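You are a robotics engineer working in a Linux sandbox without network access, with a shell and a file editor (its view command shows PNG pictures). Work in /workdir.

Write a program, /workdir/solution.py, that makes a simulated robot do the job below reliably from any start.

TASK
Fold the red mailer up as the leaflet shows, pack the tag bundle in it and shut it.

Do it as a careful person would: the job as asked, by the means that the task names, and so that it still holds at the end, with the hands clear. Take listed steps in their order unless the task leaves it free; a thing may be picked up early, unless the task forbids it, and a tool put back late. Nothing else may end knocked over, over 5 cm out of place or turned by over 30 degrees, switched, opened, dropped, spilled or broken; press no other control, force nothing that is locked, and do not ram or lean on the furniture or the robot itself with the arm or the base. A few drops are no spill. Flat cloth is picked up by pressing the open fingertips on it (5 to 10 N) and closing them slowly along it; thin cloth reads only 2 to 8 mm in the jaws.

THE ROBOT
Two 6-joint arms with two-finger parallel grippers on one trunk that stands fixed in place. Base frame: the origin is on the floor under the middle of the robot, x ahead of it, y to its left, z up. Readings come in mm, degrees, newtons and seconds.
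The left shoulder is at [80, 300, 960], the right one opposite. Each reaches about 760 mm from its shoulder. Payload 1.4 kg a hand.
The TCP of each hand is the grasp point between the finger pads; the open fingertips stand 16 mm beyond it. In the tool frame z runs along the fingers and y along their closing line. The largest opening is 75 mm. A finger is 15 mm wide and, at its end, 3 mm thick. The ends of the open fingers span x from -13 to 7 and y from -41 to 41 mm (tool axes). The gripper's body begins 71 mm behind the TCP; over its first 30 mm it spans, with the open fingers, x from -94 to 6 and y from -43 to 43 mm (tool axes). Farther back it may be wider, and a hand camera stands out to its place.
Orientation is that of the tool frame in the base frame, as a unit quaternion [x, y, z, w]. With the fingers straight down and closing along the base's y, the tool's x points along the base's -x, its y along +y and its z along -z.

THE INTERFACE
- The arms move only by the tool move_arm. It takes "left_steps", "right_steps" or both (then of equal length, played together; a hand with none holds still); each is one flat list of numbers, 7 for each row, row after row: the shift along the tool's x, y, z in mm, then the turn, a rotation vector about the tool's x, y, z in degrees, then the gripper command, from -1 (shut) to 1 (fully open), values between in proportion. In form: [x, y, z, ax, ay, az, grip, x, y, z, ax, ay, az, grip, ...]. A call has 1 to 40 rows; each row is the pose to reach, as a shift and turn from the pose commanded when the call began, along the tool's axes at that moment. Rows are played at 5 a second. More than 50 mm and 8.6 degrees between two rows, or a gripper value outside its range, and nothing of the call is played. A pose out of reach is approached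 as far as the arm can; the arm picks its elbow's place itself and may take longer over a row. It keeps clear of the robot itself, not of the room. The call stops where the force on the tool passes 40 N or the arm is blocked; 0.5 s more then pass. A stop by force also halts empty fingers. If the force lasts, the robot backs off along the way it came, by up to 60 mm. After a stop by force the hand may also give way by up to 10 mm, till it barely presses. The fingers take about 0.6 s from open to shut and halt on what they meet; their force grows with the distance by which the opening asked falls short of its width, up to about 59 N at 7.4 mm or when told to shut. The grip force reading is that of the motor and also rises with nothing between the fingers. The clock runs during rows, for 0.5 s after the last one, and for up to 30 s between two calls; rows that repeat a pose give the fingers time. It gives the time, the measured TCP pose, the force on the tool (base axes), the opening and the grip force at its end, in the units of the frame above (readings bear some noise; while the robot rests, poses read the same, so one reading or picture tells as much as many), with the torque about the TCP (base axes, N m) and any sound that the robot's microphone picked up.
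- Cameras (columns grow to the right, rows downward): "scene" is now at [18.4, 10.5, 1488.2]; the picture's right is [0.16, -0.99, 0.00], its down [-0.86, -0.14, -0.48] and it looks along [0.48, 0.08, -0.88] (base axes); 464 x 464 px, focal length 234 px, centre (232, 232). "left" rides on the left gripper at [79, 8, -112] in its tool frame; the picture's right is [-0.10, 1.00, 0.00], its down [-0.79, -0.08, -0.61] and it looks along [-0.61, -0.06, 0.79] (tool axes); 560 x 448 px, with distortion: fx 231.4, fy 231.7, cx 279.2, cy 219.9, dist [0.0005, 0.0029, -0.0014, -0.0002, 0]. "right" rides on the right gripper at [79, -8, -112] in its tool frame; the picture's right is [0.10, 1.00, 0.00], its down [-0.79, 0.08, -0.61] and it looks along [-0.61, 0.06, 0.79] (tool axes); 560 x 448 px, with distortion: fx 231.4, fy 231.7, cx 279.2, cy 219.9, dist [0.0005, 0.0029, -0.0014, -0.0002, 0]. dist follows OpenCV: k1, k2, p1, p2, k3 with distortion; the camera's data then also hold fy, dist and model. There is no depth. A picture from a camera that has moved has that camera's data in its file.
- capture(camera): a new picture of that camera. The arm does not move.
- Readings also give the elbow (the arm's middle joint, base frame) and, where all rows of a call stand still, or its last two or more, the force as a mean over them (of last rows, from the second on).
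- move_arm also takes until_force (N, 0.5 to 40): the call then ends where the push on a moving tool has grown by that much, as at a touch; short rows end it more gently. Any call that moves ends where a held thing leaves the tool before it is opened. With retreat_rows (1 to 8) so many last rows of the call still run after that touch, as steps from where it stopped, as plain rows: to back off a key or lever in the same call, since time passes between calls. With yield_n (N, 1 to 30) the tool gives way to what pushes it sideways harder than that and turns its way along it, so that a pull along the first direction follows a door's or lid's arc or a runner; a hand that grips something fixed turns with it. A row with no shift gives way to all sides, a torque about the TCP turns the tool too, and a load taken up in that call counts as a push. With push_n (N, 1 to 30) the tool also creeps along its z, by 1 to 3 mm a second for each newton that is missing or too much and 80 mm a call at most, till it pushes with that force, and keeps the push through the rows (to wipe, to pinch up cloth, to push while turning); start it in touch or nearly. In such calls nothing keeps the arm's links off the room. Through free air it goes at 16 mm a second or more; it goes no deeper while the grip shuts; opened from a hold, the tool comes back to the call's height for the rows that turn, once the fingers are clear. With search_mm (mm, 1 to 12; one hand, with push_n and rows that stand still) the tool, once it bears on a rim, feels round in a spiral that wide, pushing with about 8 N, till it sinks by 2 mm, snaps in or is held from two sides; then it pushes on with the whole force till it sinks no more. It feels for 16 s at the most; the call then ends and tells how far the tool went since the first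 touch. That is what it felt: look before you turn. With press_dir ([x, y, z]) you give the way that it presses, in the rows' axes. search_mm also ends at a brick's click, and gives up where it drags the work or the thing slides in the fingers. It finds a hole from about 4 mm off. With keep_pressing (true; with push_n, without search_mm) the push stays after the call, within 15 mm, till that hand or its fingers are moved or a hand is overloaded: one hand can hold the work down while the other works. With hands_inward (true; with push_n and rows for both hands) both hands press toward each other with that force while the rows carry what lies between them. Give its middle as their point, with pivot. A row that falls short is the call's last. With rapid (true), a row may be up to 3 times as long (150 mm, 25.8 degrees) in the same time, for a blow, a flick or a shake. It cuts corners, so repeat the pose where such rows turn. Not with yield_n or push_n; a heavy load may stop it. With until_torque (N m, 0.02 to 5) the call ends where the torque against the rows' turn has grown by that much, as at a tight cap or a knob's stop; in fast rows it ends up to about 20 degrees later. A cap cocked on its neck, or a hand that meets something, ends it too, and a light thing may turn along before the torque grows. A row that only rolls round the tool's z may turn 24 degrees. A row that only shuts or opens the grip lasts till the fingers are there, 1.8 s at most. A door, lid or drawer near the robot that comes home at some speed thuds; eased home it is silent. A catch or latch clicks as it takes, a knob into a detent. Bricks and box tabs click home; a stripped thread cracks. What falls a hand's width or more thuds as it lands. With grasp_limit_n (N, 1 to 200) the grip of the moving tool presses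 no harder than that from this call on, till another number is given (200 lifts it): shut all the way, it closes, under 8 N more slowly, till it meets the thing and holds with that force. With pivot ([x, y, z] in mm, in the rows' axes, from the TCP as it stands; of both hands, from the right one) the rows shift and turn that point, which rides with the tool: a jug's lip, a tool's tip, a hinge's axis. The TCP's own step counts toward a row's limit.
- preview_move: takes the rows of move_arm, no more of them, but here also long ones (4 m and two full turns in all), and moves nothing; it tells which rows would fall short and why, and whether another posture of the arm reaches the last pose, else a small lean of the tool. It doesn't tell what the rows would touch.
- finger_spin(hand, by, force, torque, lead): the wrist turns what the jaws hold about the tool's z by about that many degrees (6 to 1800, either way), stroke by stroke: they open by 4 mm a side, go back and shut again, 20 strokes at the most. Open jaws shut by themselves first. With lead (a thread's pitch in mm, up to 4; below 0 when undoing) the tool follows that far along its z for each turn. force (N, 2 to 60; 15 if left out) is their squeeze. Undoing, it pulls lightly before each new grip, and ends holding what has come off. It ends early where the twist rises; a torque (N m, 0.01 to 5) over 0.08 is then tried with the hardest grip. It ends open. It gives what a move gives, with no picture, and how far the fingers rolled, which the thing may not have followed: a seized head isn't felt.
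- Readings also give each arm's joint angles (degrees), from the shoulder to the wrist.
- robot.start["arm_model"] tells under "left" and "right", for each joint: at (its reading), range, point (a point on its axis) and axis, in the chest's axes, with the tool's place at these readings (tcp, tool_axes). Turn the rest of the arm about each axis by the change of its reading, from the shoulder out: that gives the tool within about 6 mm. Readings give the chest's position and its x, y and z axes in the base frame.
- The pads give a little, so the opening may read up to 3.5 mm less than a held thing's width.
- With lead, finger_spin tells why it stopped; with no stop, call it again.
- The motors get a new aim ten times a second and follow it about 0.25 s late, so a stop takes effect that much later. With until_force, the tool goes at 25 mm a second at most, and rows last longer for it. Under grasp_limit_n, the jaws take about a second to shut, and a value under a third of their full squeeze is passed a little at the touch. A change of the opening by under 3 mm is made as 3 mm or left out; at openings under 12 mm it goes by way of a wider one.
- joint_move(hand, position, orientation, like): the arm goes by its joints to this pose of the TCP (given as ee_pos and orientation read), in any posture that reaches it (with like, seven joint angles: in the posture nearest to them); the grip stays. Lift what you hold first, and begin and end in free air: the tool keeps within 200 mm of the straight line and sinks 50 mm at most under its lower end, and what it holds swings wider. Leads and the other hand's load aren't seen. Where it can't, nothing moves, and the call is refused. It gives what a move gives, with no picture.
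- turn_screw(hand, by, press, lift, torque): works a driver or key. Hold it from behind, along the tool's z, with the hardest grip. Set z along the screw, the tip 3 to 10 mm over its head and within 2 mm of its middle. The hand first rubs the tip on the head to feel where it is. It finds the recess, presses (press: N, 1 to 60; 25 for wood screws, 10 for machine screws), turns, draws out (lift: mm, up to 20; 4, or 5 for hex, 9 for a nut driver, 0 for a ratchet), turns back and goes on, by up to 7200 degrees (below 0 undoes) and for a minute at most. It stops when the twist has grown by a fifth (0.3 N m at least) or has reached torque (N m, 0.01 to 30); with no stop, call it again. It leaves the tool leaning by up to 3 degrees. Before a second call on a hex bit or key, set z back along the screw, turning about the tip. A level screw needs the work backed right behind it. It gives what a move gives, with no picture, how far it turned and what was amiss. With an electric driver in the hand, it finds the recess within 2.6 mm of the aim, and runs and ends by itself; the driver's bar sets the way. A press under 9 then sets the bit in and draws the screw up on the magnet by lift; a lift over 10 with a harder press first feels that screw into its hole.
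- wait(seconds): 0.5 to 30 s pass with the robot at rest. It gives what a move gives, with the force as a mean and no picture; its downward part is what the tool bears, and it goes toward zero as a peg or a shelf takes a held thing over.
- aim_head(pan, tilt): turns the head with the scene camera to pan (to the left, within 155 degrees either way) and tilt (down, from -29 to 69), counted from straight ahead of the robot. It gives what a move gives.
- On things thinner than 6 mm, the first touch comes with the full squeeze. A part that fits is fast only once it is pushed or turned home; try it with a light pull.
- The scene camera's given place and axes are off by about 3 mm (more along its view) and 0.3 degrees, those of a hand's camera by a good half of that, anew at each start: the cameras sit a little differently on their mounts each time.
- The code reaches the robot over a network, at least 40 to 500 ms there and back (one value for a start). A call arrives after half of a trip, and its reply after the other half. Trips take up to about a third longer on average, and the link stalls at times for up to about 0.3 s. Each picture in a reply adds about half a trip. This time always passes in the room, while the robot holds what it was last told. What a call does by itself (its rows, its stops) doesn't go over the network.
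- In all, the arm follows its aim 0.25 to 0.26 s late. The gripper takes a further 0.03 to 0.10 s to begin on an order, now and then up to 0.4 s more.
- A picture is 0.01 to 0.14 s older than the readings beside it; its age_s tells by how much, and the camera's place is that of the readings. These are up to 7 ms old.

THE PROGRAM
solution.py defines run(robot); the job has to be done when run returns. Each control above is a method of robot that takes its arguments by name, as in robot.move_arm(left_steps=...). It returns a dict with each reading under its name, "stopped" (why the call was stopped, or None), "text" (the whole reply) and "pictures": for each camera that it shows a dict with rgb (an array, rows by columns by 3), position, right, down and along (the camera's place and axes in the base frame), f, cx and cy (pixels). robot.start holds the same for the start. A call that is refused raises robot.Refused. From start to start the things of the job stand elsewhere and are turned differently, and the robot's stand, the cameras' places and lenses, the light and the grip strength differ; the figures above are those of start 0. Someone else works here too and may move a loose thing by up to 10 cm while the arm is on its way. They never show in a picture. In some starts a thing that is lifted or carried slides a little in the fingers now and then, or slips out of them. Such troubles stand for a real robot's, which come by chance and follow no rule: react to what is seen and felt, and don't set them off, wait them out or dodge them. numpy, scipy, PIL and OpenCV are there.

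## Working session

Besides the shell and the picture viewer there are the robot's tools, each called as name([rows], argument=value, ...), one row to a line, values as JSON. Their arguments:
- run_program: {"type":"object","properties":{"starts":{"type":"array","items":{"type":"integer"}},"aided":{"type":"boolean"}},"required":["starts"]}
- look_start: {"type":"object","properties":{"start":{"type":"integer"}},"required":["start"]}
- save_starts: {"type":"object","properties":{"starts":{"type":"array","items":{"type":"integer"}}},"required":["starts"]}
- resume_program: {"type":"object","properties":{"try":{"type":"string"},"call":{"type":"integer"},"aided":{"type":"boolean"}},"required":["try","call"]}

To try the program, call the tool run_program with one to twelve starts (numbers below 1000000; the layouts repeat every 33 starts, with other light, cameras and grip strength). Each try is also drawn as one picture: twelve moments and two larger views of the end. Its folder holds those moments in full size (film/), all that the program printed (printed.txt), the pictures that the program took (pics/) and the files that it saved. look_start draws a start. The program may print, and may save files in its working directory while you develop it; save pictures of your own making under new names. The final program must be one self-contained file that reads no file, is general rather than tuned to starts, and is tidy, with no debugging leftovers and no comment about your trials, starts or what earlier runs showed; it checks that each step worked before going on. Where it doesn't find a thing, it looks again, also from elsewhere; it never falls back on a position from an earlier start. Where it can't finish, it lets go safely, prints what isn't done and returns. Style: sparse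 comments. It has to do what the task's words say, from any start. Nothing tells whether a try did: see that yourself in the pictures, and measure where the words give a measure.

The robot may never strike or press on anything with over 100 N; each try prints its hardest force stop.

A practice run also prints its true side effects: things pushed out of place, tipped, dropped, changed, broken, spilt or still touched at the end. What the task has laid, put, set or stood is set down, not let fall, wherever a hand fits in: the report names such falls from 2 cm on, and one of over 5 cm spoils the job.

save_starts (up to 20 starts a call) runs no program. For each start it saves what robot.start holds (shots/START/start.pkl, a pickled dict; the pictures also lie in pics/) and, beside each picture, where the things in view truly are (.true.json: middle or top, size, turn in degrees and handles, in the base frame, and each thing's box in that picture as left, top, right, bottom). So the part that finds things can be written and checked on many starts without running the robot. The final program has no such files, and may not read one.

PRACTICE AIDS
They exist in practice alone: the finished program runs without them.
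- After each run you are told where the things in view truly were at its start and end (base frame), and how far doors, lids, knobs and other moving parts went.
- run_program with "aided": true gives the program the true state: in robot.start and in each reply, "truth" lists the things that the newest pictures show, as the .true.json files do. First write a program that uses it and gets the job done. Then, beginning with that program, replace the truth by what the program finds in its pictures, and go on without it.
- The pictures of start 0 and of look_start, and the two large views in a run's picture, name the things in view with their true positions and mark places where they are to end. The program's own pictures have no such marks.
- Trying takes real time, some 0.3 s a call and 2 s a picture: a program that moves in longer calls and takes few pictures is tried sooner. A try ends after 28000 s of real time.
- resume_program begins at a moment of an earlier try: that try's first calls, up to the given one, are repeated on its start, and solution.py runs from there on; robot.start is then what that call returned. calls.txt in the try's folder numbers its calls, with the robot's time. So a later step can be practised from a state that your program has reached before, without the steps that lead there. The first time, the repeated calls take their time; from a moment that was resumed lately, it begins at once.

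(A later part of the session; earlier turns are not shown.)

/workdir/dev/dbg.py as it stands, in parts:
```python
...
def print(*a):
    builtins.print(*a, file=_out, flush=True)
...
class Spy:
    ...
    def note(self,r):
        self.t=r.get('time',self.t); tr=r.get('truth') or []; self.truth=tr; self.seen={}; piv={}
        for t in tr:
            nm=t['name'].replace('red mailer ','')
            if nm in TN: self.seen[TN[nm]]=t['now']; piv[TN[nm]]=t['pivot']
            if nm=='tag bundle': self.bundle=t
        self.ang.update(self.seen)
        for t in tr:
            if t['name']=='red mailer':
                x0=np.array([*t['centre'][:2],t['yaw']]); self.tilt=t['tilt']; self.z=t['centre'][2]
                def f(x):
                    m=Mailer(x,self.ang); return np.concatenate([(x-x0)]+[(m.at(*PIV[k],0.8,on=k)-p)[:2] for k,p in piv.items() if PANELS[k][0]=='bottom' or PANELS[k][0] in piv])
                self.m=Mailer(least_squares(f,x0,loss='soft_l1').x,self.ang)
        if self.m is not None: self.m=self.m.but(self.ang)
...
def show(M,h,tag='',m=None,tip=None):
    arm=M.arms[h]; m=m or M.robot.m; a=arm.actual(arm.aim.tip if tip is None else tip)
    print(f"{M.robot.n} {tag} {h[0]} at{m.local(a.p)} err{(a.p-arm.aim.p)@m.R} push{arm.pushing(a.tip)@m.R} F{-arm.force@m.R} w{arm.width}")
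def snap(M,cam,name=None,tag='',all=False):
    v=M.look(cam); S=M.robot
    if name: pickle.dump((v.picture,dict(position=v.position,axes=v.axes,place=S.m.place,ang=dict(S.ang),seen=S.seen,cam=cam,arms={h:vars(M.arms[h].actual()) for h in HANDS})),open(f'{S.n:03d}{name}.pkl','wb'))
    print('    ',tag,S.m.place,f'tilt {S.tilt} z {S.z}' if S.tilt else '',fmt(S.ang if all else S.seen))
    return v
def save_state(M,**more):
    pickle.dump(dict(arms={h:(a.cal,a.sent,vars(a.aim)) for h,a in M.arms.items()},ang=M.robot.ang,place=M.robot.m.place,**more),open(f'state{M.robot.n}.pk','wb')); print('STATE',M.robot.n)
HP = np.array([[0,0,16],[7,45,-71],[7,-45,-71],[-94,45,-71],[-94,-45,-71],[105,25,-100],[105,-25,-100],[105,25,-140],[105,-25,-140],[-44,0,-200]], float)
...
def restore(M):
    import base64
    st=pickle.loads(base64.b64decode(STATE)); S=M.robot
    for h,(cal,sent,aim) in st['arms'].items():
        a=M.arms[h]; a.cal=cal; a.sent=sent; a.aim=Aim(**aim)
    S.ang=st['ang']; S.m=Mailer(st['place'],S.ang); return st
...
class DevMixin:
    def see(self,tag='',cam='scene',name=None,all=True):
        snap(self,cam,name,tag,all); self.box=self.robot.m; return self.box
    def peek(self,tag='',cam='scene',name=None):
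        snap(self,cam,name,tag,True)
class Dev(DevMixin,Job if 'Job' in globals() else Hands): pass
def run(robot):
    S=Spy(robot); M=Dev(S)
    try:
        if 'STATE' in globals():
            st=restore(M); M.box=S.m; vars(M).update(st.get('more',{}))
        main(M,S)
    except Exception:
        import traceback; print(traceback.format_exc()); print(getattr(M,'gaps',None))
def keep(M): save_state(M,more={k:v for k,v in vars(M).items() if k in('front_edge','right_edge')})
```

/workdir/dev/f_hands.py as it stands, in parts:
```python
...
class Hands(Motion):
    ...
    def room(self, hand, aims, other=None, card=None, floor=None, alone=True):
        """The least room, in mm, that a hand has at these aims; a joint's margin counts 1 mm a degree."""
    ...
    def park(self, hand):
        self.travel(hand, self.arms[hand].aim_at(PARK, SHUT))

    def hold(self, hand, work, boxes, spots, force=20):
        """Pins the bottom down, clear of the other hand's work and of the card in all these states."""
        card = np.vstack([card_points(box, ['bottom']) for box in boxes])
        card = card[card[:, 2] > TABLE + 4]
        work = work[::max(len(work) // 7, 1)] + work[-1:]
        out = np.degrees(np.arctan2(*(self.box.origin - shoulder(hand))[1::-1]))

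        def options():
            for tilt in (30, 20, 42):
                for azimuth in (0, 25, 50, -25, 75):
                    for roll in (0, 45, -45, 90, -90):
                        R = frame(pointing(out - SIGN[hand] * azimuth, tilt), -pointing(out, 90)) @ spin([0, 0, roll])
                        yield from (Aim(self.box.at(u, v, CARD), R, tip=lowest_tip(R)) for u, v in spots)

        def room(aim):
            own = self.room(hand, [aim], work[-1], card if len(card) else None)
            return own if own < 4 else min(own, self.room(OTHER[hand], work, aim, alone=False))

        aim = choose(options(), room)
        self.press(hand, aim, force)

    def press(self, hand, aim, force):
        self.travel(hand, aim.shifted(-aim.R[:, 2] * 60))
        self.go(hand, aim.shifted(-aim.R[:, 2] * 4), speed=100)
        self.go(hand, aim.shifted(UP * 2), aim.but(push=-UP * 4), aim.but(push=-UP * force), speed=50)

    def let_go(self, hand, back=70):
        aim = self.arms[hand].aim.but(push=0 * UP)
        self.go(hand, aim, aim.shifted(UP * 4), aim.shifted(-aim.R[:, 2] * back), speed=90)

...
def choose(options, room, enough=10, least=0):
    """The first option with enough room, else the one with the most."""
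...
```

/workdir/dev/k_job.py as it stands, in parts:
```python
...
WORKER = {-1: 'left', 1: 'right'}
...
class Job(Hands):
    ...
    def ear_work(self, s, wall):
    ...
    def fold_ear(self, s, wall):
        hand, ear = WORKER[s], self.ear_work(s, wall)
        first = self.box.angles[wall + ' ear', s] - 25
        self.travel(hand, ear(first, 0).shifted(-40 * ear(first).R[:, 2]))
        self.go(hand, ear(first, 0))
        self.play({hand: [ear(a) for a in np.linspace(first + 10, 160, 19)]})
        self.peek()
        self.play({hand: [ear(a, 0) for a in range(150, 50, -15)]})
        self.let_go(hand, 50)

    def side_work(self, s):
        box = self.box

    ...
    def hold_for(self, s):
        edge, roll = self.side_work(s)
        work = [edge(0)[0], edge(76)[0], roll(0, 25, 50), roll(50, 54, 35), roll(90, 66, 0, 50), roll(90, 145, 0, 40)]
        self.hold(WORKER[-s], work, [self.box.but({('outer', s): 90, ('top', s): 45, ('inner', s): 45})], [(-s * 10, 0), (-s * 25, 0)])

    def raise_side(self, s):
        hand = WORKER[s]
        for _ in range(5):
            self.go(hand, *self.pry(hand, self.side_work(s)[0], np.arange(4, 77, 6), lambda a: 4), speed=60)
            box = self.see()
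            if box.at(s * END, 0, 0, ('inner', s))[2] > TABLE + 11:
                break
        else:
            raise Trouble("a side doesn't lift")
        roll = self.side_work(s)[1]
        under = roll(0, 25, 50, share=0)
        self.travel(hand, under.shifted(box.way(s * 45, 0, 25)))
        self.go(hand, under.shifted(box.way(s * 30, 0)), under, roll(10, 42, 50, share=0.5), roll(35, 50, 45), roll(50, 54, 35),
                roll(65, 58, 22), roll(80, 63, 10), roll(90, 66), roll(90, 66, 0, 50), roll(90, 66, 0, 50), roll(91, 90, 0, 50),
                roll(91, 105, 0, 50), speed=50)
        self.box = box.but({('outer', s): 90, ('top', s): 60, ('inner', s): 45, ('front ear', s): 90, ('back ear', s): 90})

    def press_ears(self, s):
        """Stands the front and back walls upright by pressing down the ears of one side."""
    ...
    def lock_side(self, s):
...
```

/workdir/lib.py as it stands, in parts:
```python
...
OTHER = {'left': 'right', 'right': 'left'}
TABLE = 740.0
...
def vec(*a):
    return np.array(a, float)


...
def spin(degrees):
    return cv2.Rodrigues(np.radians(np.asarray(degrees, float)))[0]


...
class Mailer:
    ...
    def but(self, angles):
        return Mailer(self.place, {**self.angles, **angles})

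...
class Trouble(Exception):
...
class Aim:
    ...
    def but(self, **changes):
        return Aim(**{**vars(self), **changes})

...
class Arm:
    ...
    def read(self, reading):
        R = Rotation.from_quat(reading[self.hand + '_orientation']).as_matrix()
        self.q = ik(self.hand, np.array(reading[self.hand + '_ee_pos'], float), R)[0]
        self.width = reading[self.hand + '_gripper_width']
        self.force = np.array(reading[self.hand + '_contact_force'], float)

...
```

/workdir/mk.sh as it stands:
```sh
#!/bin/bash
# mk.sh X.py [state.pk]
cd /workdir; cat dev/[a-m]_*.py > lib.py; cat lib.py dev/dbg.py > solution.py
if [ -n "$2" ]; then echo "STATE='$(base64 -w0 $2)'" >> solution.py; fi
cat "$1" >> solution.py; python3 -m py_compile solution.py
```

```bash
cd /workdir; ./o
```

```text
runs/042_start11
     start [375.7 116.9  -5.3]  
     first [376.3 117.4  -5.3]  
     64 [376.3 117.4  -5.3]  back=36 lid=34 tuck=5
      [376.3 117.5  -5.3]  back=33 lid=59 tuck=1
     pinched [376.3 117.3  -5.3]  back=32 lid=55 tuck=1
     straight [376.4 117.4  -5.3]  back=83 lid=8 tuck=1
     over [376.3 117.6  -5.2]  Lbe=-10 back=144 lid=-48 Rbe=-10 tuck=1
     back [376.4 117.5  -5.2]  back=96 lid=-16 tuck=1
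     carried [340.7  99.1 -89.6]  back=86 lid=-5 tuck=1
     held [341.   98.9 -89.8]  back=86 lid=-5 Ro=-2 tuck=1
     edge [341.   99.1 -90. ]  back=70 lid=-10 tuck=1
STATE 37
     front [347.1 100.1 -92.8]  Lfe=-1 front=73 back=68 Rfe=-1 lid=-10 tuck=1
     bench [410.1 102.9 -90.1]  Lfe=-1 front=73 back=68 Rfe=-1 lid=-10 tuck=1
STATE 52
   ! 54 ['right hand out of reach, approached as far as the arm can: row 1 (row 1: the arm would meet the other arm; short by 11.0 mm and 0.0 degrees)']
   ! 55 ['right hand out of reach, approached as far as the arm can: row 1 (row 1: the arm would meet the other arm; short by 8.0 mm and 0.0 degrees)']
      [441.   75.8 -94.2]  Lfe=-1 front=68 back=66 Rfe=-1 lid=-10 tuck=1
     front [441.8  76.5 -94.7]  Lfe=-1 front=68 back=66 Rfe=-1 lid=-10 tuck=1
      [412.1  33.5 -83.5]  Lfe=-1 front=68 back=66 Rfe=-1 lid=-10 tuck=1
     back [411.5  31.5 -83.3]  Lfe=-1 front=68 back=66 Rfe=-1 lid=-10 tuck=1
      [411.5  31.5 -83.3]  Lfe=-1 front=56 back=66 Rfe=-1 lid=-10 tuck=1
     front [411.6  31.6 -83.3]  Lfe=-1 front=56 back=66 Rfe=-1 lid=-10 tuck=1
      [411.6  31.5 -83.3]  Lfe=-1 front=56 back=52 Rfe=-1 lid=-12 Rbe=172 tuck=1
     back [411.6  31.5 -83.3]  Lfe=-1 front=56 back=52 Rfe=-1 lid=-12 Rbe=88 tuck=1
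      [412.  31. -83.]  Lfe=-1 front=56 back=52 Rfe=-1 lid=-12 Rbe=88 tuck=1
STATE 93
```

```bash
cd /workdir; ls runs/042_start11 runs/042_start11/pics runs/042_start11/film; sed -n 113,156p runs/042_start11/calls.txt | tr '\n' ';'
```

```text
runs/042_start11:
calls.txt
film
film.png
out.txt
pics
printed.txt
solution.py
state37.pk
state52.pk
state93.pk

runs/042_start11/film:
00_122s.png
01_131s.png
02_150s.png
03_155s.png
04_162s.png
05_181s.png
06_206s.png
07_232s.png
08_253s.png
09_280s.png
10_299s.png
11_312s.png

runs/042_start11/pics:
083_scene.json
083_scene.png
084_scene.json
084_scene.png
094_scene.json
094_scene.png
099_scene.json
099_scene.png
101_scene.json
101_scene.png
103_scene.json
103_scene.png
105_scene.json
105_scene.png
107_scene.json
107_scene.png
109_scene.json
109_scene.png
115_scene.json
115_scene.png
119_scene.json
119_scene.png
125_scene.json
125_scene.png
134_scene.json
134_scene.png
142_scene.json
142_scene.png
150_scene.json
150_scene.png
153_scene.json
153_scene.png
157_scene.json
157_scene.png
160_scene.json
160_scene.png
171_scene.json
171_scene.png
174_scene.json
174_scene.png
178_scene.json
178_scene.png
181_scene.json
181_scene.png
185_scene.json
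185_scene.png
113 231.5 s move_arm;114 231.6 s capture;115 236.3 s move_arm;116 237.1 s move_arm;117 237.9 s move_arm;118 243.6 s move_arm;119 244.6 s move_arm;120 249.0 s move_arm;121 249.1 s capture;122 251.2 s move_arm;123 252.8 s move_arm;124 252.9 s capture;125 254.5 s move_arm;126 255.6 s move_arm;127 260.0 s move_arm;128 260.1 s capture;129 262.2 s move_arm;130 263.8 s move_arm;131 263.9 s capture;132 265.7 s move_arm;133 270.1 s move_arm;134 272.9 s move_arm;135 276.4 s move_arm;136 277.6 s move_arm;137 279.6 s move_arm;138 282.8 s move_arm;139 283.9 s move_arm;140 288.3 s move_arm;141 288.4 s capture;142 290.5 s move_arm;143 292.1 s move_arm;144 292.2 s capture;145 293.9 s move_arm;146 294.9 s move_arm;147 299.4 s move_arm;148 299.5 s capture;149 301.5 s move_arm;150 303.1 s move_arm;151 303.2 s capture;152 305.5 s move_arm;153 309.0 s move_arm;154 312.2 s move_arm;155 312.3 s capture;
```

View /workdir/runs/042_start11/film.png

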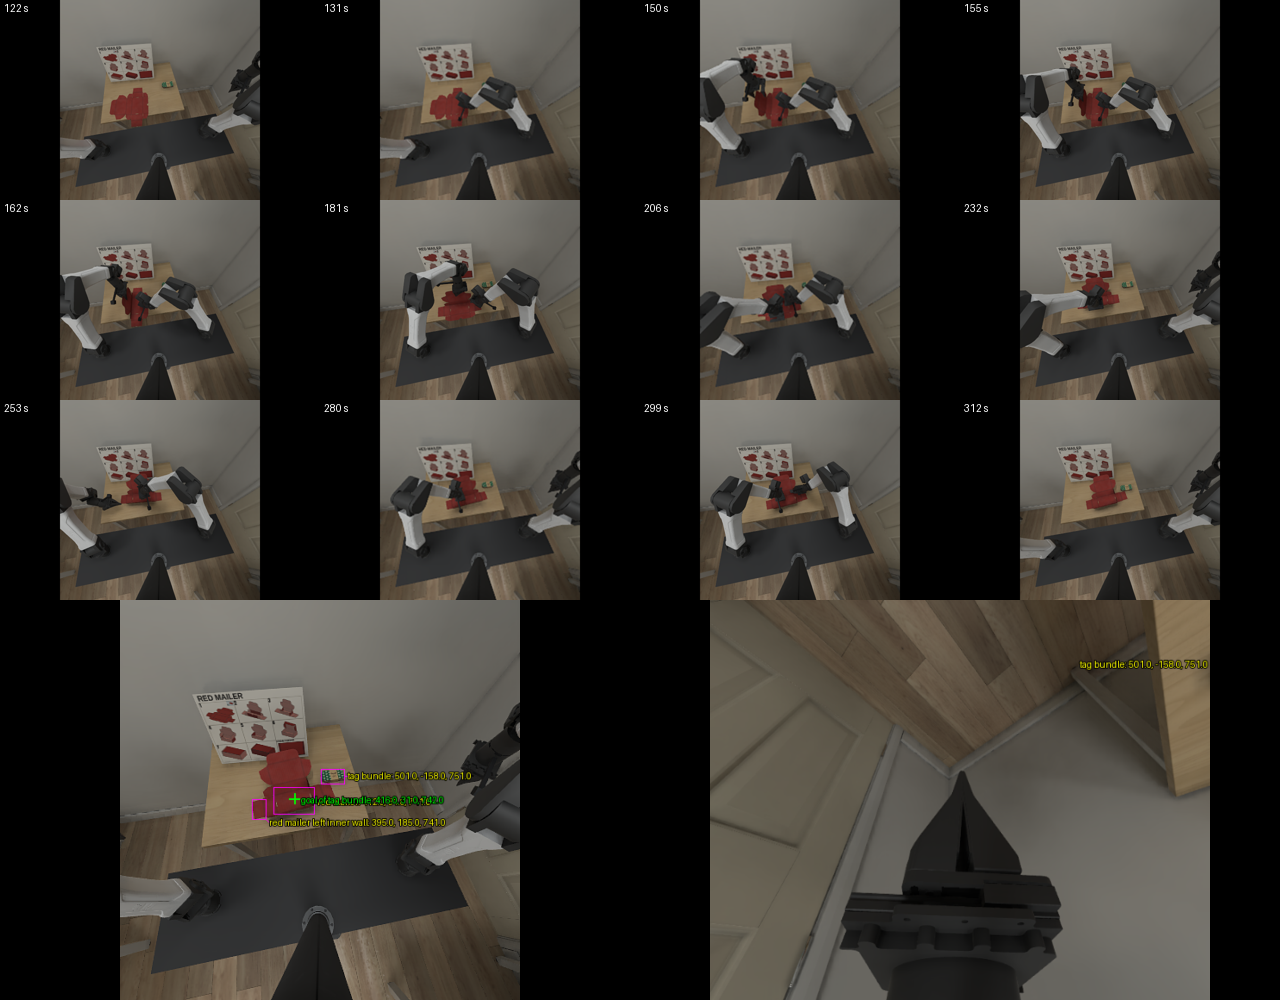

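```bash
cd /workdir; python3 sheet.py last 150_scene 171_scene 174_scene 178_scene 181_scene 185_scene -c 3 -s 1.0
```

```text
(no output)
```

View /workdir/v/a.png

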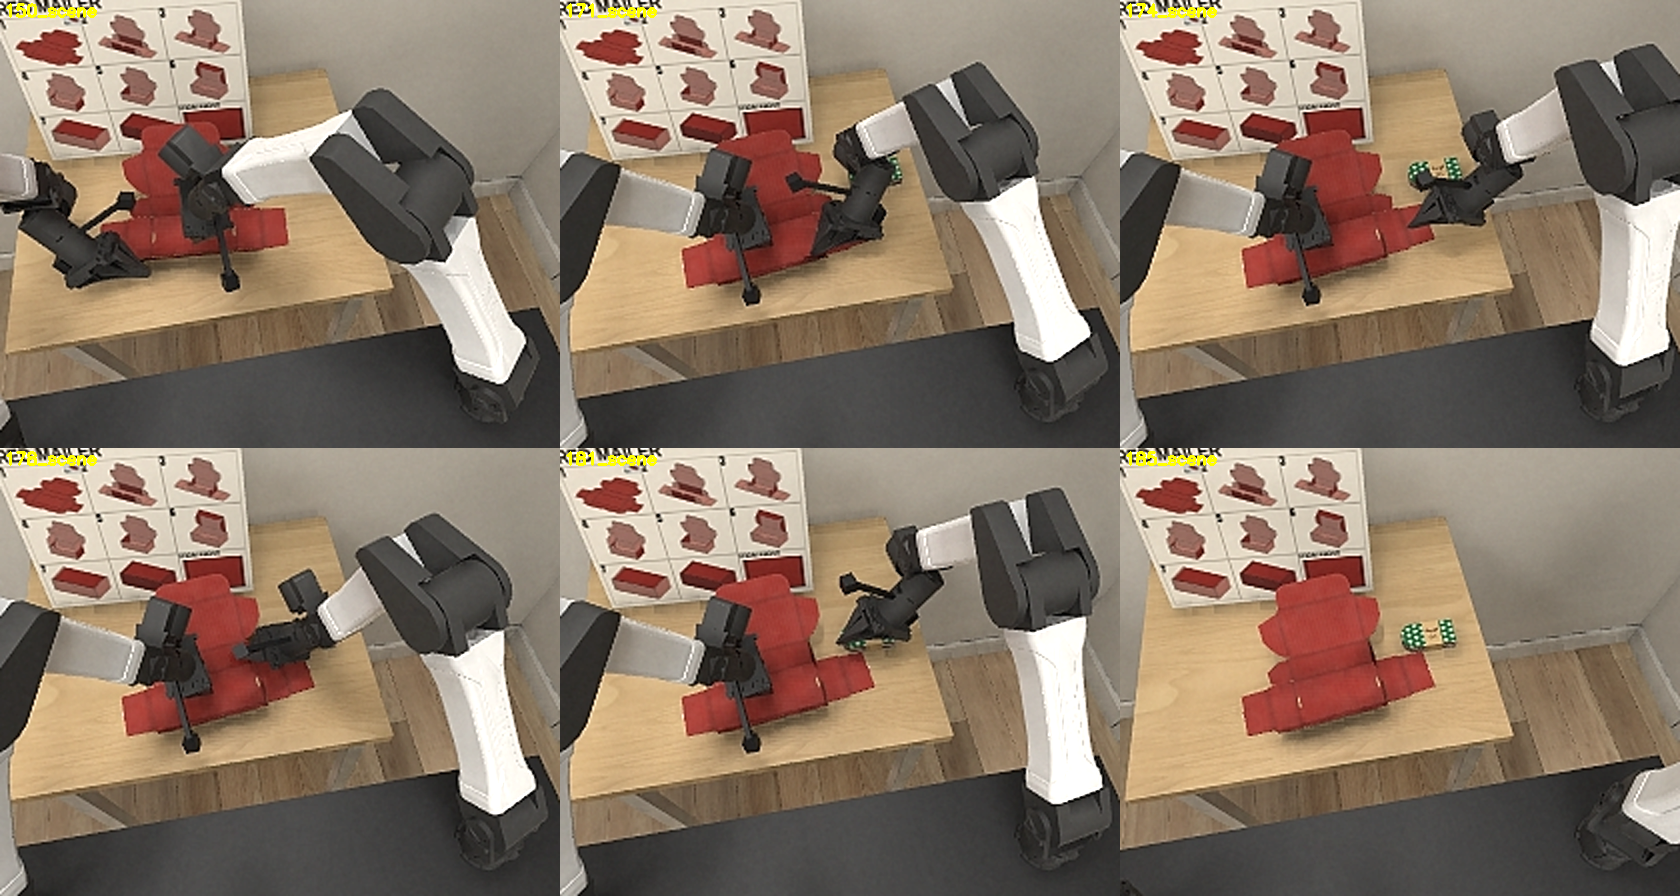

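```bash
cd /workdir; python3 - <<'E'
s=open('dev/f_hands.py').read()
s=s.replace("""        aim = choose(options(), room)
        self.press(hand, aim, force)
""","""        aim = choose(options(), room)
        if self.room(hand, [aim], alone=False) < min(room(aim), 15):
            self.park(OTHER[hand])
        self.press(hand, aim, force)
""")
open('dev/f_hands.py','w').write(s)
s=open('dev/dbg.py').read()
s=s.replace("snap(self,cam,name,tag,all); self.box=self.robot.m; return self.box","""S=self.robot
        if self.box is not None: S.ang.update(self.box.angles)
        snap(self,cam,name,tag,False); self.box=S.m; return self.box""").replace("snap(self,cam,name,tag,True)\nclass Dev","snap(self,cam,name,tag,False)\nclass Dev")
open('dev/dbg.py','w').write(s)
s=open('dev/k_job.py').read()
s=s.replace("""        self.let_go(hand, 50)

""","""        self.let_go(hand, 50)
        self.box = self.box.but({(wall + ' ear', s): 86, wall: 55})

""")
open('dev/k_job.py','w').write(s)
E
cat > dev/x1.py <<'E'
def main(M,S):
    for s in (-1,1):
        box=M.box; work=[M.ear_work(s,w)(a) for w in ('front','back') for a in (-25,60,110,160)]
        M.hold(WORKER[-s],work,[box],[(-s*10,0),(-s*25,0)])
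        for w in ('front','back'):
            M.fold_ear(s,w); M.see(w)
        M.let_go(WORKER[-s]); M.park(WORKER[-s]); M.park(WORKER[s])
    M.see(); keep(M)
    M.hold_for(1); M.raise_side(1); M.peek('raised','right','r'); M.peek(); keep(M)
    M.let_go('left'); M.press_ears(-1); M.peek('pressed','left','p'); M.peek(); keep(M); M.lock_side(1); M.let_go('left'); M.park('left'); M.park('right'); M.see(); keep(M)
E
./mk.sh dev/x1.py runs/042_start11/state52.pk
```

```text
(no output)
```

resume_program(try="042_start11", call=114, aided=true)

```text
start 11: the program ran to its end; ended at 367 s after 70 calls; force stops 0; side effects: tag mailer is still touched; picture: runs/043_start11/film.png
truly, at the start (base frame, mm): red mailer middle [410.0, -9.0, 741.0], turned -77.0 degrees; tag bundle middle [531.0, -178.0, 751.0], turned 91.0 degrees; red mailer inside top [414.0, -8.0, 742.0], turned -77.0 degrees; red mailer left front ear middle [323.0, 72.0, 741.0], turned to -0.0 degrees (shut 90.0, open 0.0); red mailer left wall top middle [382.0, 118.0, 741.0], turned to -0.0 degrees (shut 90.0, open 0.0); red mailer left outer wall middle [388.0, 93.0, 741.0], turned to -0.0 degrees (shut 90.0, open 0.0); red mailer left inner wall middle [376.0, 143.0, 741.0], turned to 0.0 degrees (shut 90.0, open 0.0); red mailer front wall middle [343.0, -24.0, 741.0], turned to 0.0 degrees (shut 90.0, open 0.0); red mailer left back ear middle [455.0, 101.0, 741.0], turned to 0.0 degrees (shut 90.0, open 0.0); red mailer back wall middle [478.0, 6.0, 741.0], turned to -0.0 degrees (shut 90.0, open 0.0); red mailer left lid wing middle [527.0, 109.0, 741.0], turned to 0.0 degrees (shut 90.0, open 0.0); red mailer right front ear middle [365.0, -119.0,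 741.0], turned to -0.0 degrees (shut 90.0, open 0.0); red mailer lid middle [545.0, 21.0, 741.0], turned to -0.0 degrees (shut 90.0, open 0.0); red mailer right outer wall middle [433.0, -111.0, 741.0], turned to -0.0 degrees (shut 90.0, open 0.0); red mailer right back ear middle [498.0, -90.0, 741.0], turned to 0.0 degrees (shut 90.0, open 0.0); red mailer right wall top middle [439.0, -136.0, 741.0], turned to -0.0 degrees (shut 90.0, open 0.0)
truly, at the end (base frame, mm): red mailer middle [411.0, 104.0, 741.0], turned -90.0 degrees; tag bundle middle [558.0, -178.0, 751.0], turned 108.0 degrees; red mailer inside top [415.0, 104.0, 742.0], turned -90.0 degrees; red mailer front wall middle [352.0, 104.0, 760.0], turned to 55.5 degrees (shut 90.0, open 0.0); red mailer back wall middle [472.0, 104.0, 759.0], turned to 50.4 degrees (shut 90.0, open 0.0); red mailer right inner wall middle [412.0, -49.0, 752.0], turned to 2.9 degrees (shut 90.0, open 0.0); red mailer left front ear middle [369.0, 184.0, 770.0], turned to 85.1 degrees (shut 90.0, open 0.0); red mailer right wall top middle [412.0, -26.0, 742.0], turned to 21.4 degrees (shut 90.0, open 0.0); red mailer left back ear middle [456.0, 184.0, 770.0], turned to 84.0 degrees (shut 90.0, open 0.0); red mailer right front ear middle [369.0, 24.0, 770.0], turned to 85.7 degrees (shut 90.0, open 0.0); red mailer right outer wall middle [411.0, -1.0, 741.0], turned to 0.0 degrees (shut 90.0, open 0.0); red mailer left outer wall middle [411.0, 208.0, 741.0], turned to 0.1 degrees (shut 90.0, open 0.0); red mailer right back ear middle [456.0, 23.0, 770.0], turned to 82.7 degrees (shut 90.0, open 0.0); red mailer left wall top middle [411.0, 234.0, 741.0], turned to -0.0 degrees (shut 90.0, open 0.0); red mailer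 lid middle [523.0, 104.0, 805.0], turned to -12.2 degrees (shut 90.0, open 0.0); red mailer left inner wall middle [411.0, 259.0, 741.0], turned to -0.0 degrees (shut 90.0, open 0.0)
truly, parts that move: red mailer left front ear turns from 90 (shut) to 0 (open) degrees: -0 at the start, -1.4 to 85.2 on the way, 85.1 at the end; red mailer left wall top turns from 90 (shut) to 0 (open) degrees: -0 at the start, -0 to -0 on the way, -0 at the end; red mailer left outer wall turns from 90 (shut) to 0 (open) degrees: -0 at the start, -0 to 0.8 on the way, 0.1 at the end; red mailer left inner wall turns from 90 (shut) to 0 (open) degrees: 0 at the start, 0 to 0 on the way, -0 at the end; red mailer front wall turns from 90 (shut) to 0 (open) degrees: 0 at the start, 0 to 77.3 on the way, 55.5 at the end; red mailer left back ear turns from 90 (shut) to 0 (open) degrees: 0 at the start, -10.3 to 164.2 on the way, 84 at the end; red mailer back wall turns from 90 (shut) to 0 (open) degrees: -0 at the start, -0 to 143.7 on the way, 50.4 at the end; red mailer left lid wing turns from 90 (shut) to 0 (open) degrees: 0 at the start, 0 to 0.2 on the way, 0.1 at the end
```

```bash
cd /workdir; ./o
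```

```text
runs/043_start11
      [410.1 102.9 -90. ]  back=68 front=54 lid=-10 tuck=1
     front [410.  102.9 -90. ]  back=68 front=55 Lfe=85 lid=-10 tuck=1
      [410.1 102.9 -90. ]  Lbe=164 front=55 back=53 Lfe=85 lid=-10 tuck=1
     back [410.1 102.9 -90. ]  front=55 back=53 Lbe=84 Lfe=85 lid=-10 tuck=1
      [410.1 103.2 -90. ]  front=56 back=53 Lfe=85 lid=-10 tuck=1
     front [410.2 103.2 -90. ]  front=56 back=53 Lfe=85 lid=-10 tuck=1
      [410.  104.2 -90. ]  Rbe=162 front=56 back=48 Lfe=85 lid=-12 tuck=1
     back [410.  104.2 -90. ]  front=56 back=50 Rbe=83 Lfe=85 lid=-12 tuck=1
      [411.  103.4 -90. ]  Lfe=85 Lbe=84
STATE 42
      [411.1 103.6 -89.9]  front=56 back=50 Ri=3 Lfe=85 Rbe=83 lid=-12 tuck=1
      [411.1 103.6 -89.9]  front=56 back=50 Ri=3 Lfe=85 Rbe=83 lid=-12 tuck=1
      [411.1 103.8 -90. ]  front=56 back=50 Ri=3 Lfe=85 Rbe=83 lid=-12 tuck=1
      [411.1 103.8 -90. ]  front=56 back=50 Ri=3 Lfe=85 Rbe=83 lid=-12 tuck=1
      [411.2 104.  -89.9]  front=56 back=50 Ri=3 Lfe=85 Rbe=83 lid=-12 tuck=1
Traceback (most recent call last):
  File "solution.py", line 1056, in run
    main(M,S)
    ~~~~^^^^^
  File "solution.py", line 1069, in main
    M.hold_for(1); M.raise_side(1); M.peek('raised','right','r'); M.peek(); keep(M)
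                   ~~~~~~~~~~~~^^^
  File "solution.py", line 910, in raise_side
    raise Trouble("a side doesn't lift")
<run_path>.Trouble: a side doesn't lift

[ 40.3 136.7 108.6  96.7 121.2 227.   30.   26.9 150.8]
```

```bash
cd /workdir; python3 - <<'E'
s=open('dev/dbg.py').read()
s=s.replace("""        self.ang.update(self.seen)
""","""        for t in tr:
            for sd,nm in ((-1,'left'),(1,'right')):
                if t['name']==f'red mailer {nm} inner wall' and ('top',sd) not in self.seen and abs(self.seen.get(('outer',sd),self.ang.get(('outer',sd),0)))<5:
                    self.seen['top',sd]=float(np.degrees(np.arcsin(np.clip((t['centre'][2]-741)/27.5,-1,1)))-t['now']*0.83)
        self.ang.update(self.seen)
""")
s=s.replace("""            st=restore(M); M.box=S.m; vars(M).update(st.get('more',{}))
""","""            st=restore(M); M.box=S.m; vars(M).update(st.get('more',{})); M.bundle=Bundle(st.get('bundle',(531,-178,91)))
""")
s=s.replace("ang=M.robot.ang,place=M.robot.m.place,","ang=M.box.angles,place=M.box.place,bundle=M.bundle.place,")
open('dev/dbg.py','w').write(s)
open('dev/b_model.py','a').write('''

class Bundle:
    SIZE = vec(105, 55, 22)

    def __init__(self, place):
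        self.place = np.array(place, float)  # x, y, turn of its long side
        self.R, self.origin = spin([0, 0, self.place[2]]), vec(*self.place[:2], TABLE)

    def points(self):
        grid = np.mgrid[-0.5:0.5:9j, -0.5:0.5:5j, 0:1:3j].reshape(3, -1).T
        return grid * self.SIZE @ self.R.T + self.origin
''')
E
cat > dev/x1.py <<'E'
def main(M,S):
    M.box=M.box.but({**{(w+' ear',s):85 for w in ('front','back') for s in (-1,1)},'front':55,'back':50}); M.see()
    if S.bundle: M.bundle=Bundle([*S.bundle['centre'][:2],S.bundle['yaw']]); print(M.bundle.place)
    M.hold_for(1); M.raise_side(1); M.peek('raised','right','r'); M.peek(); keep(M)
    M.let_go('left'); M.press_ears(-1); M.peek('pressed','left','p'); M.peek(); keep(M); M.lock_side(1); M.let_go('left'); M.park('left'); M.park('right'); M.see(); keep(M)
E
./mk.sh dev/x1.py runs/043_start11/state42.pk
```

```text
(no output)
```

resume_program(try="043_start11", call=156, aided=true)

```text
start 11: the program ran to its end; ended at 375 s after 30 calls; force stops 0; side effects: none; picture: runs/044_start11/film.png
truly, at the start (base frame, mm): red mailer middle [410.0, -9.0, 741.0], turned -77.0 degrees; tag bundle middle [531.0, -178.0, 751.0], turned 91.0 degrees; red mailer inside top [414.0, -8.0, 742.0], turned -77.0 degrees; red mailer left front ear middle [323.0, 72.0, 741.0], turned to -0.0 degrees (shut 90.0, open 0.0); red mailer left wall top middle [382.0, 118.0, 741.0], turned to -0.0 degrees (shut 90.0, open 0.0); red mailer left outer wall middle [388.0, 93.0, 741.0], turned to -0.0 degrees (shut 90.0, open 0.0); red mailer left inner wall middle [376.0, 143.0, 741.0], turned to 0.0 degrees (shut 90.0, open 0.0); red mailer front wall middle [343.0, -24.0, 741.0],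 turned to 0.0 degrees (shut 90.0, open 0.0); red mailer left back ear middle [455.0, 101.0, 741.0], turned to 0.0 degrees (shut 90.0, open 0.0); red mailer back wall middle [478.0, 6.0, 741.0], turned to -0.0 degrees (shut 90.0, open 0.0); red mailer left lid wing middle [527.0, 109.0, 741.0], turned to 0.0 degrees (shut 90.0, open 0.0); red mailer right front ear middle [365.0, -119.0, 741.0], turned to -0.0 degrees (shut 90.0, open 0.0); red mailer lid middle [545.0, 21.0, 741.0], turned to -0.0 degrees (shut 90.0, open 0.0); red mailer right outer wall middle [433.0, -111.0, 741.0], turned to -0.0 degrees (shut 90.0, open 0.0); red mailer right back ear middle [498.0, -90.0, 741.0], turned to 0.0 degrees (shut 90.0, open 0.0); red mailer right wall top middle [439.0, -136.0, 741.0], turned to -0.0 degrees (shut 90.0, open 0.0)
truly, at the end (base frame, mm): red mailer middle [410.0, 104.0, 741.0], turned -91.0 degrees; tag bundle middle [558.0, -178.0, 751.0], turned 108.0 degrees; red mailer inside top [414.0, 104.0, 742.0], turned -91.0 degrees; red mailer left inner wall middle [412.0, 259.0, 741.0], turned to -0.0 degrees (shut 90.0, open 0.0); red mailer left wall top middle [412.0, 234.0, 741.0], turned to -0.0 degrees (shut 90.0, open 0.0); red mailer left front ear middle [375.0, 184.0, 768.0], turned to 85.2 degrees (shut 90.0, open 0.0); red mailer left outer wall middle [412.0, 208.0, 741.0], turned to 0.1 degrees (shut 90.0, open 0.0); red mailer left back ear middle [448.0, 184.0, 769.0], turned to 84.1 degrees (shut 90.0, open 0.0); red mailer left lid wing middle [505.0, 192.0, 821.0], turned to 0.1 degrees (shut 90.0, open 0.0)
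truly, parts that move: red mailer left front ear turns from 90 (shut) to 0 (open) degrees: -0 at the start, -1.4 to 164.5 on the way, 85.2 at the end; red mailer left wall top turns from 90 (shut) to 0 (open) degrees: -0 at the start, -0 to -0 on the way, -0 at the end; red mailer left outer wall turns from 90 (shut) to 0 (open) degrees: -0 at the start, -0 to 0.1 on the way, 0.1 at the end; red mailer left inner wall turns from 90 (shut) to 0 (open) degrees: 0 at the start, 0 to 0 on the way, -0 at the end; red mailer front wall turns from 90 (shut) to 0 (open) degrees: 0 at the start, 0 to 84.2 on the way, 67.9 at the end; red mailer left back ear turns from 90 (shut) to 0 (open) degrees: 0 at the start, -0.8 to 164.2 on the way, 84.1 at the end; red mailer back wall turns from 90 (shut) to 0 (open) degrees: -0 at the start, -0 to 77.5 on the way, 66.1 at the end; red mailer left lid wing turns from 90 (shut) to 0 (open) degrees: 0 at the start, 0 to 0.1 on the way, 0.1 at the end
```

```bash
cd /workdir; ./o
```

```text
runs/044_start11
      [411.  103.4 -90. ]  Lfe=85 Lbe=84
[ 558. -178.  108.]
      [411.  103.8 -90. ]  front=56 back=50 Ri=4 Lfe=85 Rt=20 Lbe=84 Rfe=86 Rbe=83 lid=-12
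     raised [411.1 103.8 -90. ]  Rt=58 Ri=18 Ro=106 Rfe=119 front=57 Rbe=119 back=56 Lfe=85 Lbe=84 lid=-12
      [411.  103.8 -90. ]  Rt=59 Ri=18 Ro=106 Rfe=120 front=57 Rbe=119 back=56 Lfe=85 Lbe=84 lid=-12
STATE 13
     touch [411.  103.7 -90. ]  Rt=61 Ro=107 Ri=17 Lfe=85 Rfe=121 Lbe=85 Rbe=121 front=57 back=56
     pressed [411.  103.8 -90. ]  Rt=65 Ro=106 Ri=15 Lfe=92 Lbe=89 Rfe=169 Rbe=145 front=83 back=78
      [410.9 103.8 -89.9]  Rt=66 Ro=105 Ri=14 Lfe=92 Lbe=89 Rfe=171 Rbe=145 front=83 back=78
STATE 20
     155 [411.  103.9 -90. ]  Rt=73 Ri=28 Ro=104 Lfe=93 Lbe=84 Rbe=126 Rfe=172 front=83 back=69
     pinched [411.  103.9 -89.9]  Rt=70 Ri=32 Ro=105 Lfe=93 Lbe=84 Rbe=128 Rfe=172 front=82 back=70
      [409.9 104.  -90.9]  Lfe=85 Lbe=84
STATE 30
```

```bash
cd /workdir; python3 sheet.py last '0*' -c 2 -s 1.2; tail -22 runs/033_start11/solution.py | cut -c1-420; cat runs/033_start11/out.txt | cut -c1-200
```

```text
        M.play({h:[edge(a,3.3) for a in np.arange(4,77,6)]}); show(M,h,'up'); M.peek()
        M.go(h,edge(76),edge(66,out=20),edge(40,out=35)); m=M.see('rest')
        if m.at(s*END,0,0,('inner',s))[2]>TABLE+8: break
def roll_aim(m,s,th,ph,lam,w=0,gap=None,f=1,r=23,fw=12):
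    b=m.but({('outer',s):th,('top',s):ph/2,('inner',s):ph/2}); p=b.at(s*(INNER+r),-6,0,('inner',s))
    R=frame(m.way(-s*sin(lam),sin(fw),-cos(lam)),m.way(0,-1)); k=np.sign(R[:,1]@m.way(s,0)); q=m.local(p)
    if gap is not None: w=(SIDE+0.8+gap-s*q[0])/cos(lam)
    hs=[m.local(b.at(s*SIDE,0,0.8)),m.local(b.at(s*(TOP+INNER)/2,0,0.8,('top',s)))]
    J=np.array([[-(q-x)[2],s*(q-x)[0]] for x in hs]); F=np.linalg.solve(J,[moment('outer',th)*(gap is None),moment('top',ph/2)]) if gap is None else 0*UP[:2]
    F*=f*min(1,4.5/max(np.linalg.norm(F),1e-6))
    return Aim(p,R,w,m.way(s*F[0],0,F[1]),vec(5,-k*(w/2+np.interp(th+ph,(170,200),(2.8,0))),16))
def main(M,S):
    m=M.see(); h='left'; s=-1
    A=lambda *a,**k: roll_aim(m,s,*a,**k)
    a0=A(0,25,50,f=0); M.travel(h,a0.shifted(m.way(s*45,0,25))); M.go(h,a0.shifted(m.way(s*30,0,0)),a0,A(10,42,50,f=0.5),A(35,50,45),A(50,54,35),A(65,58,22),A(80,63,10),A(90,66,0),speed=50)
    M.go(h,A(90,66,0,50),A(90,66,0,50),A(91,90,0,50),A(91,105,0,50),A(91,120,0,50),speed=50); show(M,h,120); M.peek('','left','c')
    M.go(h,A(91,135,0,45),A(90,145,0,40),speed=40); show(M,h,145); M.peek('','left','d')
    M.go(h,A(90,155,0,gap=1),speed=40); show(M,h,155); M.peek('','left','d')
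    E=Aim(m.at(s*77.6,-6,17),A(90,150,0).R,0); M.go(h,E.but(width=14),E,E,E,E,grasp_limit_n=20); show(M,h,180); M.peek('','left','e'); keep(M)
    for du,dz in ((0,-6),(4,0),(-4,0)):
        M.go(h,E.but(push=m.way(s*du,0,dz))); show(M,h,(du,dz)); M.peek()
    M.go(h,E,E.but(width=30),E.but(width=30)); M.let_go(h); M.peek('','left','f'); keep(M)
      [314.4 102.6 -93.5]  Lfe=60 Lt=18 Li=8 front=64 Lbe=59 back=60 lid=-19 Rbe=-1
4 120 l at[-53.2  -6.7  39. ] err[ 2.5 -0.6  0.1] push[-0.3 -0.1 -4.8] F[-0.1 -0.4 -2.7] w50.0
      [314.5 102.6 -93.5]  Lfe=88 Lt=76 Lo=88 Li=42 front=62 Lbe=90 back=59 lid=-19 Rbe=-1
6 145 l at[-59.5  -6.8  31. ] err[ 2.9 -0.7  0.2] push[-0.7  0.4 -3.7] F[-0.2 -0.2 -2. ] w40.0
      [314.5 102.6 -93.5]  Lfe=88 Lt=73 Lo=87 Li=68 front=62 Lbe=88 back=59 lid=-19 Rbe=-1
8 155 l at[-65.3  -6.9  28.1] err[ 0.5 -0.9 -0.2] push[-0.3 -0.5 -1.5] F[ 2.3  2.3 -2.7] w16.9
      [314.4 102.6 -93.5]  Lfe=88 Lt=71 Lo=88 Li=86 front=62 Lbe=89 back=59 lid=-19 Rbe=-1
10 180 l at[-77.8  -3.3  17. ] err[-0.2  2.6 -0. ] push[ 0.  -1.3 -0.4] F[ 1.4  0.4 -1.4] w5.8
      [314.4 102.6 -93.4]  Lfe=90 Lt=72 Lo=90 Li=108 front=62 Lbe=90 back=60 lid=-19 Rbe=-1
STATE 11
12 (0, -6) l at[-77.3  -3.4  17. ] err[0.3 2.5 0. ] push[ 0.3 -0.9 -6. ] F[ 0.4 -2.9 -7. ] w5.8
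      [314.4 102.6 -93.4]  Lfe=90 Lt=72 Lo=90 Li=108 front=62 Lbe=90 back=60 lid=-19 Rbe=-1
14 (4, 0) l at[-78.3  -2.8  17.1] err[-0.7  3.3  0.1] push[-3.9 -1.2 -0.1] F[-0.3  0.9 -0.5] w5.8
      [314.5 102.5 -93.5]  Lfe=89 Lt=72 Lo=89 Li=108 front=62 Lbe=89 back=60 lid=-19 Rbe=-1
16 (-4, 0) l at[-78.1  -4.6  17. ] err[-0.5  1.5 -0. ] push[ 4.  -0.7 -0.1] F[ 4.5  4.7 -0.4] w5.8
      [314.5 102.5 -93.5]  Lfe=89 Lt=71 Lo=89 Li=109 front=62 Lbe=89 back=60 lid=-19 Rbe=-1
      [314.4 102.6 -93.5]  Lfe=63 Lt=39 Lo=46 Li=62 front=62 Lbe=62 back=60 lid=-19 Rbe=-1
STATE 20
```

View /workdir/v/a.png

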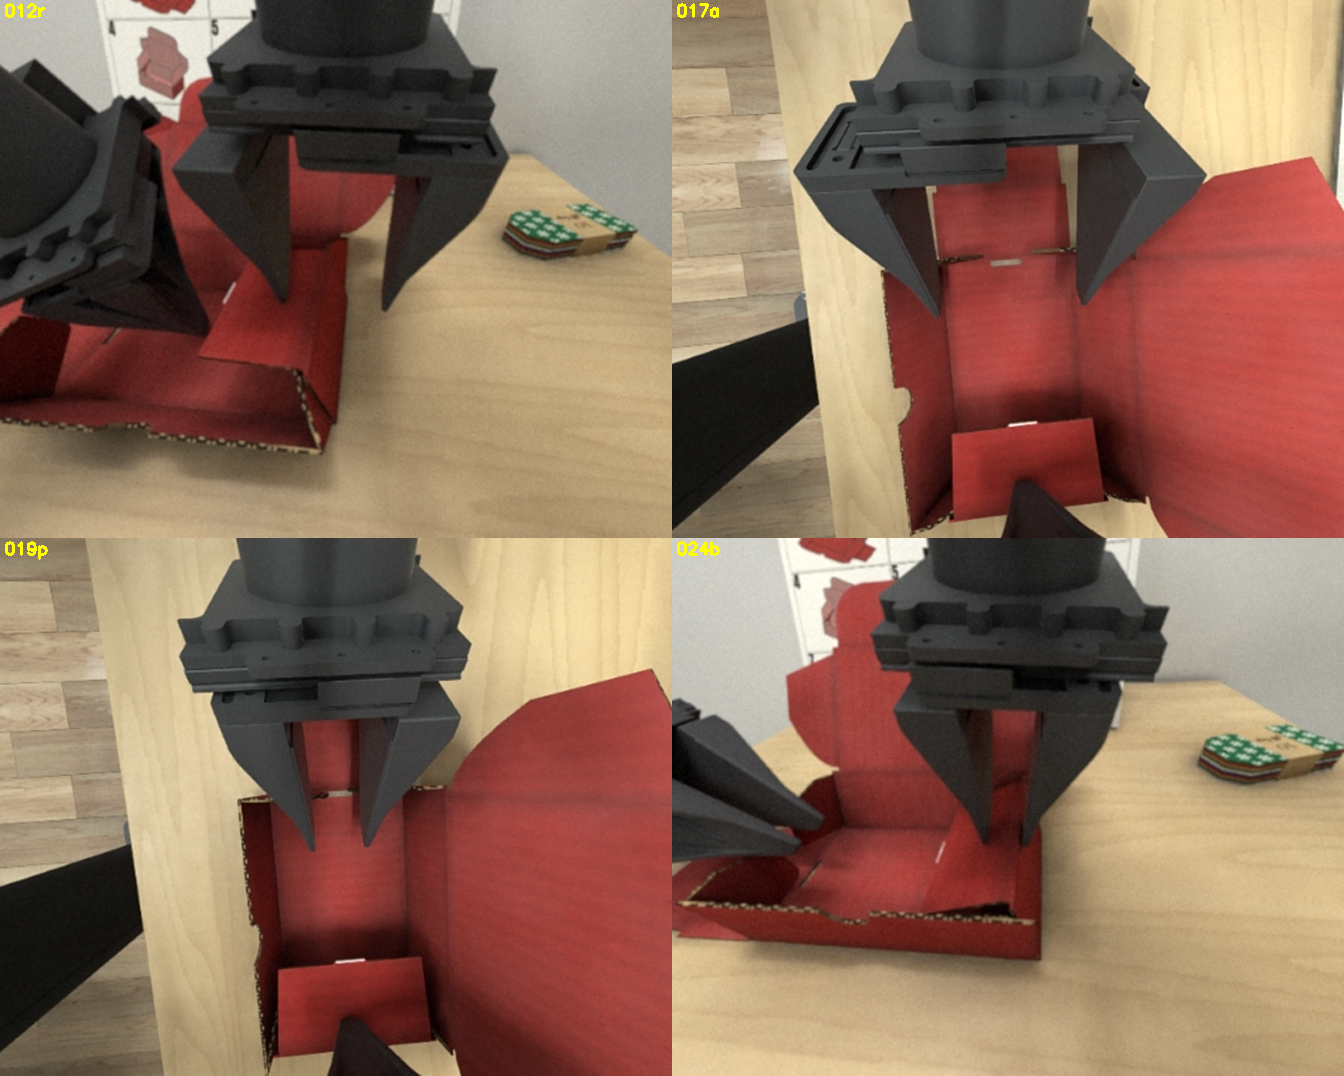

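```bash
cd /workdir; python3 - <<'E'
s=open('dev/k_job.py').read()
s=s.replace("""            raise Trouble("a side doesn't lift")
        roll = self.side_work(s)[1]
""","""            raise Trouble("a side doesn't lift")

    def roll_side(self, s):
        hand, box, roll = WORKER[s], self.box, self.side_work(s)[1]
""").replace("def raise_side","def lift_side")
open('dev/k_job.py','w').write(s)
E
cat > dev/x1.py <<'E'
def main(M,S):
    M.box=M.box.but({**{(w+' ear',s):85 for w in ('front','back') for s in (-1,1)},'front':55,'back':50}); M.see()
    if S.bundle: M.bundle=Bundle([*S.bundle['centre'][:2],S.bundle['yaw']]); print(M.bundle.place)
    M.hold_for(1); M.lift_side(1); M.let_go('left'); keep(M); M.press_ears(-1); M.peek('pressed','left','p'); M.peek(); show(M,'left'); keep(M)
    M.roll_side(1); M.peek('raised','right','r'); M.peek(); keep(M)
    M.lock_side(1); M.let_go('left'); M.peek('','left','e'); M.park('left'); M.park('right'); M.see(); keep(M)
E
./mk.sh dev/x1.py runs/043_start11/state42.pk
```

```text
(no output)
```

resume_program(try="043_start11", call=156, aided=true)

```text
start 11: the program ran to its end; ended at 372 s after 31 calls; force stops 0; side effects: none; picture: runs/045_start11/film.png
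truly, at the start (base frame, mm): red mailer middle [410.0, -9.0, 741.0], turned -77.0 degrees; tag bundle middle [531.0, -178.0, 751.0], turned 91.0 degrees; red mailer inside top [414.0, -8.0, 742.0], turned -77.0 degrees; red mailer left front ear middle [323.0, 72.0, 741.0], turned to -0.0 degrees (shut 90.0, open 0.0); red mailer left wall top middle [382.0, 118.0, 741.0], turned to -0.0 degrees (shut 90.0, open 0.0); red mailer left outer wall middle [388.0, 93.0, 741.0], turned to -0.0 degrees (shut 90.0, open 0.0); red mailer left inner wall middle [376.0, 143.0, 741.0], turned to 0.0 degrees (shut 90.0, open 0.0); red mailer front wall middle [343.0, -24.0, 741.0], turned to 0.0 degrees (shut 90.0, open 0.0); red mailer left back ear middle [455.0, 101.0, 741.0], turned to 0.0 degrees (shut 90.0, open 0.0); red mailer back wall middle [478.0, 6.0, 741.0], turned to -0.0 degrees (shut 90.0, open 0.0); red mailer left lid wing middle [527.0, 109.0, 741.0], turned to 0.0 degrees (shut 90.0, open 0.0); red mailer right front ear middle [365.0, -119.0, 741.0], turned to -0.0 degrees (shut 90.0, open 0.0); red mailer lid middle [545.0, 21.0, 741.0], turned to -0.0 degrees (shut 90.0, open 0.0); red mailer right outer wall middle [433.0, -111.0, 741.0], turned to -0.0 degrees (shut 90.0, open 0.0); red mailer right back ear middle [498.0, -90.0, 741.0], turned to 0.0 degrees (shut 90.0, open 0.0); red mailer right wall top middle [439.0, -136.0, 741.0], turned to -0.0 degrees (shut 90.0, open 0.0)
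truly, at the end (base frame, mm): red mailer middle [412.0, 103.0, 741.0], turned -90.0 degrees; tag bundle middle [558.0, -178.0, 751.0], turned 108.0 degrees; red mailer inside top [416.0, 103.0, 742.0], turned -90.0 degrees; red mailer left inner wall middle [411.0, 258.0, 742.0], turned to -0.0 degrees (shut 90.0, open 0.0); red mailer left wall top middle [412.0, 233.0, 741.0], turned to -0.0 degrees (shut 90.0, open 0.0); red mailer left front ear middle [375.0, 183.0, 768.0], turned to 85.2 degrees (shut 90.0, open 0.0); red mailer left outer wall middle [412.0, 207.0, 741.0], turned to 0.5 degrees (shut 90.0, open 0.0); red mailer left lid wing middle [502.0, 192.0, 823.0], turned to 0.1 degrees (shut 90.0, open 0.0); red mailer left back ear middle [447.0, 183.0, 768.0], turned to 84.2 degrees (shut 90.0, open 0.0)
truly, parts that move: red mailer left front ear turns from 90 (shut) to 0 (open) degrees: -0 at the start, -0 to 89.6 on the way, 85.2 at the end; red mailer left wall top turns from 90 (shut) to 0 (open) degrees: -0 at the start, -0 to -0 on the way, -0 at the end; red mailer left outer wall turns from 90 (shut) to 0 (open) degrees: -0 at the start, -0 to 0.5 on the way, 0.5 at the end; red mailer left inner wall turns from 90 (shut) to 0 (open) degrees: 0 at the start, 0 to 0 on the way, -0 at the end; red mailer front wall turns from 90 (shut) to 0 (open) degrees: 0 at the start, 0 to 89 on the way, 67.9 at the end; red mailer left back ear turns from 90 (shut) to 0 (open) degrees: 0 at the start, 0 to 87.6 on the way, 84.2 at the end; red mailer back wall turns from 90 (shut) to 0 (open) degrees: -0 at the start, -0 to 83.7 on the way, 69.1 at the end; red mailer left lid wing turns from 90 (shut) to 0 (open) degrees: 0 at the start, 0 to 0.1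 on the way, 0.1 at the end
```

```bash
cd /workdir; ./o; python3 sheet.py last '0*' -c 3 -s 0.9
```

```text
runs/045_start11
      [411.  103.4 -90. ]  Lfe=85 Lbe=84
[ 558. -178.  108.]
      [411.  103.7 -90. ]  front=56 back=50 Ri=2 Lfe=85 lid=-12 tuck=1 Rt=22
STATE 10
     touch [412.  103.2 -90. ]  Lfe=86 Lbe=85 Ri=2 Rt=22 Rfe=86 front=57 back=49 Rbe=83
     pressed [411.9 103.2 -90. ]  Lfe=90 Lbe=88 Ri=2 Rt=22 front=88 Rfe=86 back=82 Rbe=83 lid=-14
      [411.8 103.2 -89.9]  Lfe=90 Lbe=88 Ri=2 Rt=22 front=88 Rfe=86 back=82 Rbe=83 lid=-14
16  l at[-77.8  -1.5  39. ] err[ 4.2 -0.6  4.9] push[ -1.4  -0.  -13.1] F[  1.   -1.4 -10.3] w20.2
STATE 16
     raised [411.9 103.2 -89.9]  Rt=84 Ri=21 Lfe=89 Ro=79 Lbe=87 Rfe=88 Rbe=90 front=89 back=84
      [411.9 103.2 -89.9]  Rt=84 Ri=21 Lfe=89 Ro=79 Lbe=87 Rfe=88 Rbe=90 front=89 back=84
STATE 20
     155 [411.9 102.1 -89.8]  Rt=70 Ri=86 Ro=88 Rfe=89 Lfe=87 Rbe=89 Lbe=86 front=89 back=84
     pinched [411.9 102.6 -89.8]  Ri=108 Rt=72 Ro=90 Rfe=89 Rbe=89 Lfe=88 Lbe=86 front=89 back=84 Lt=2
      [412.  102.5 -90. ]  Ri=59 Rfe=86 Rt=44 Ro=50 Lbe=84 Lfe=85 Rbe=83 front=68
      [412.  102.5 -90. ]  Lfe=85 Lbe=84
STATE 31
```

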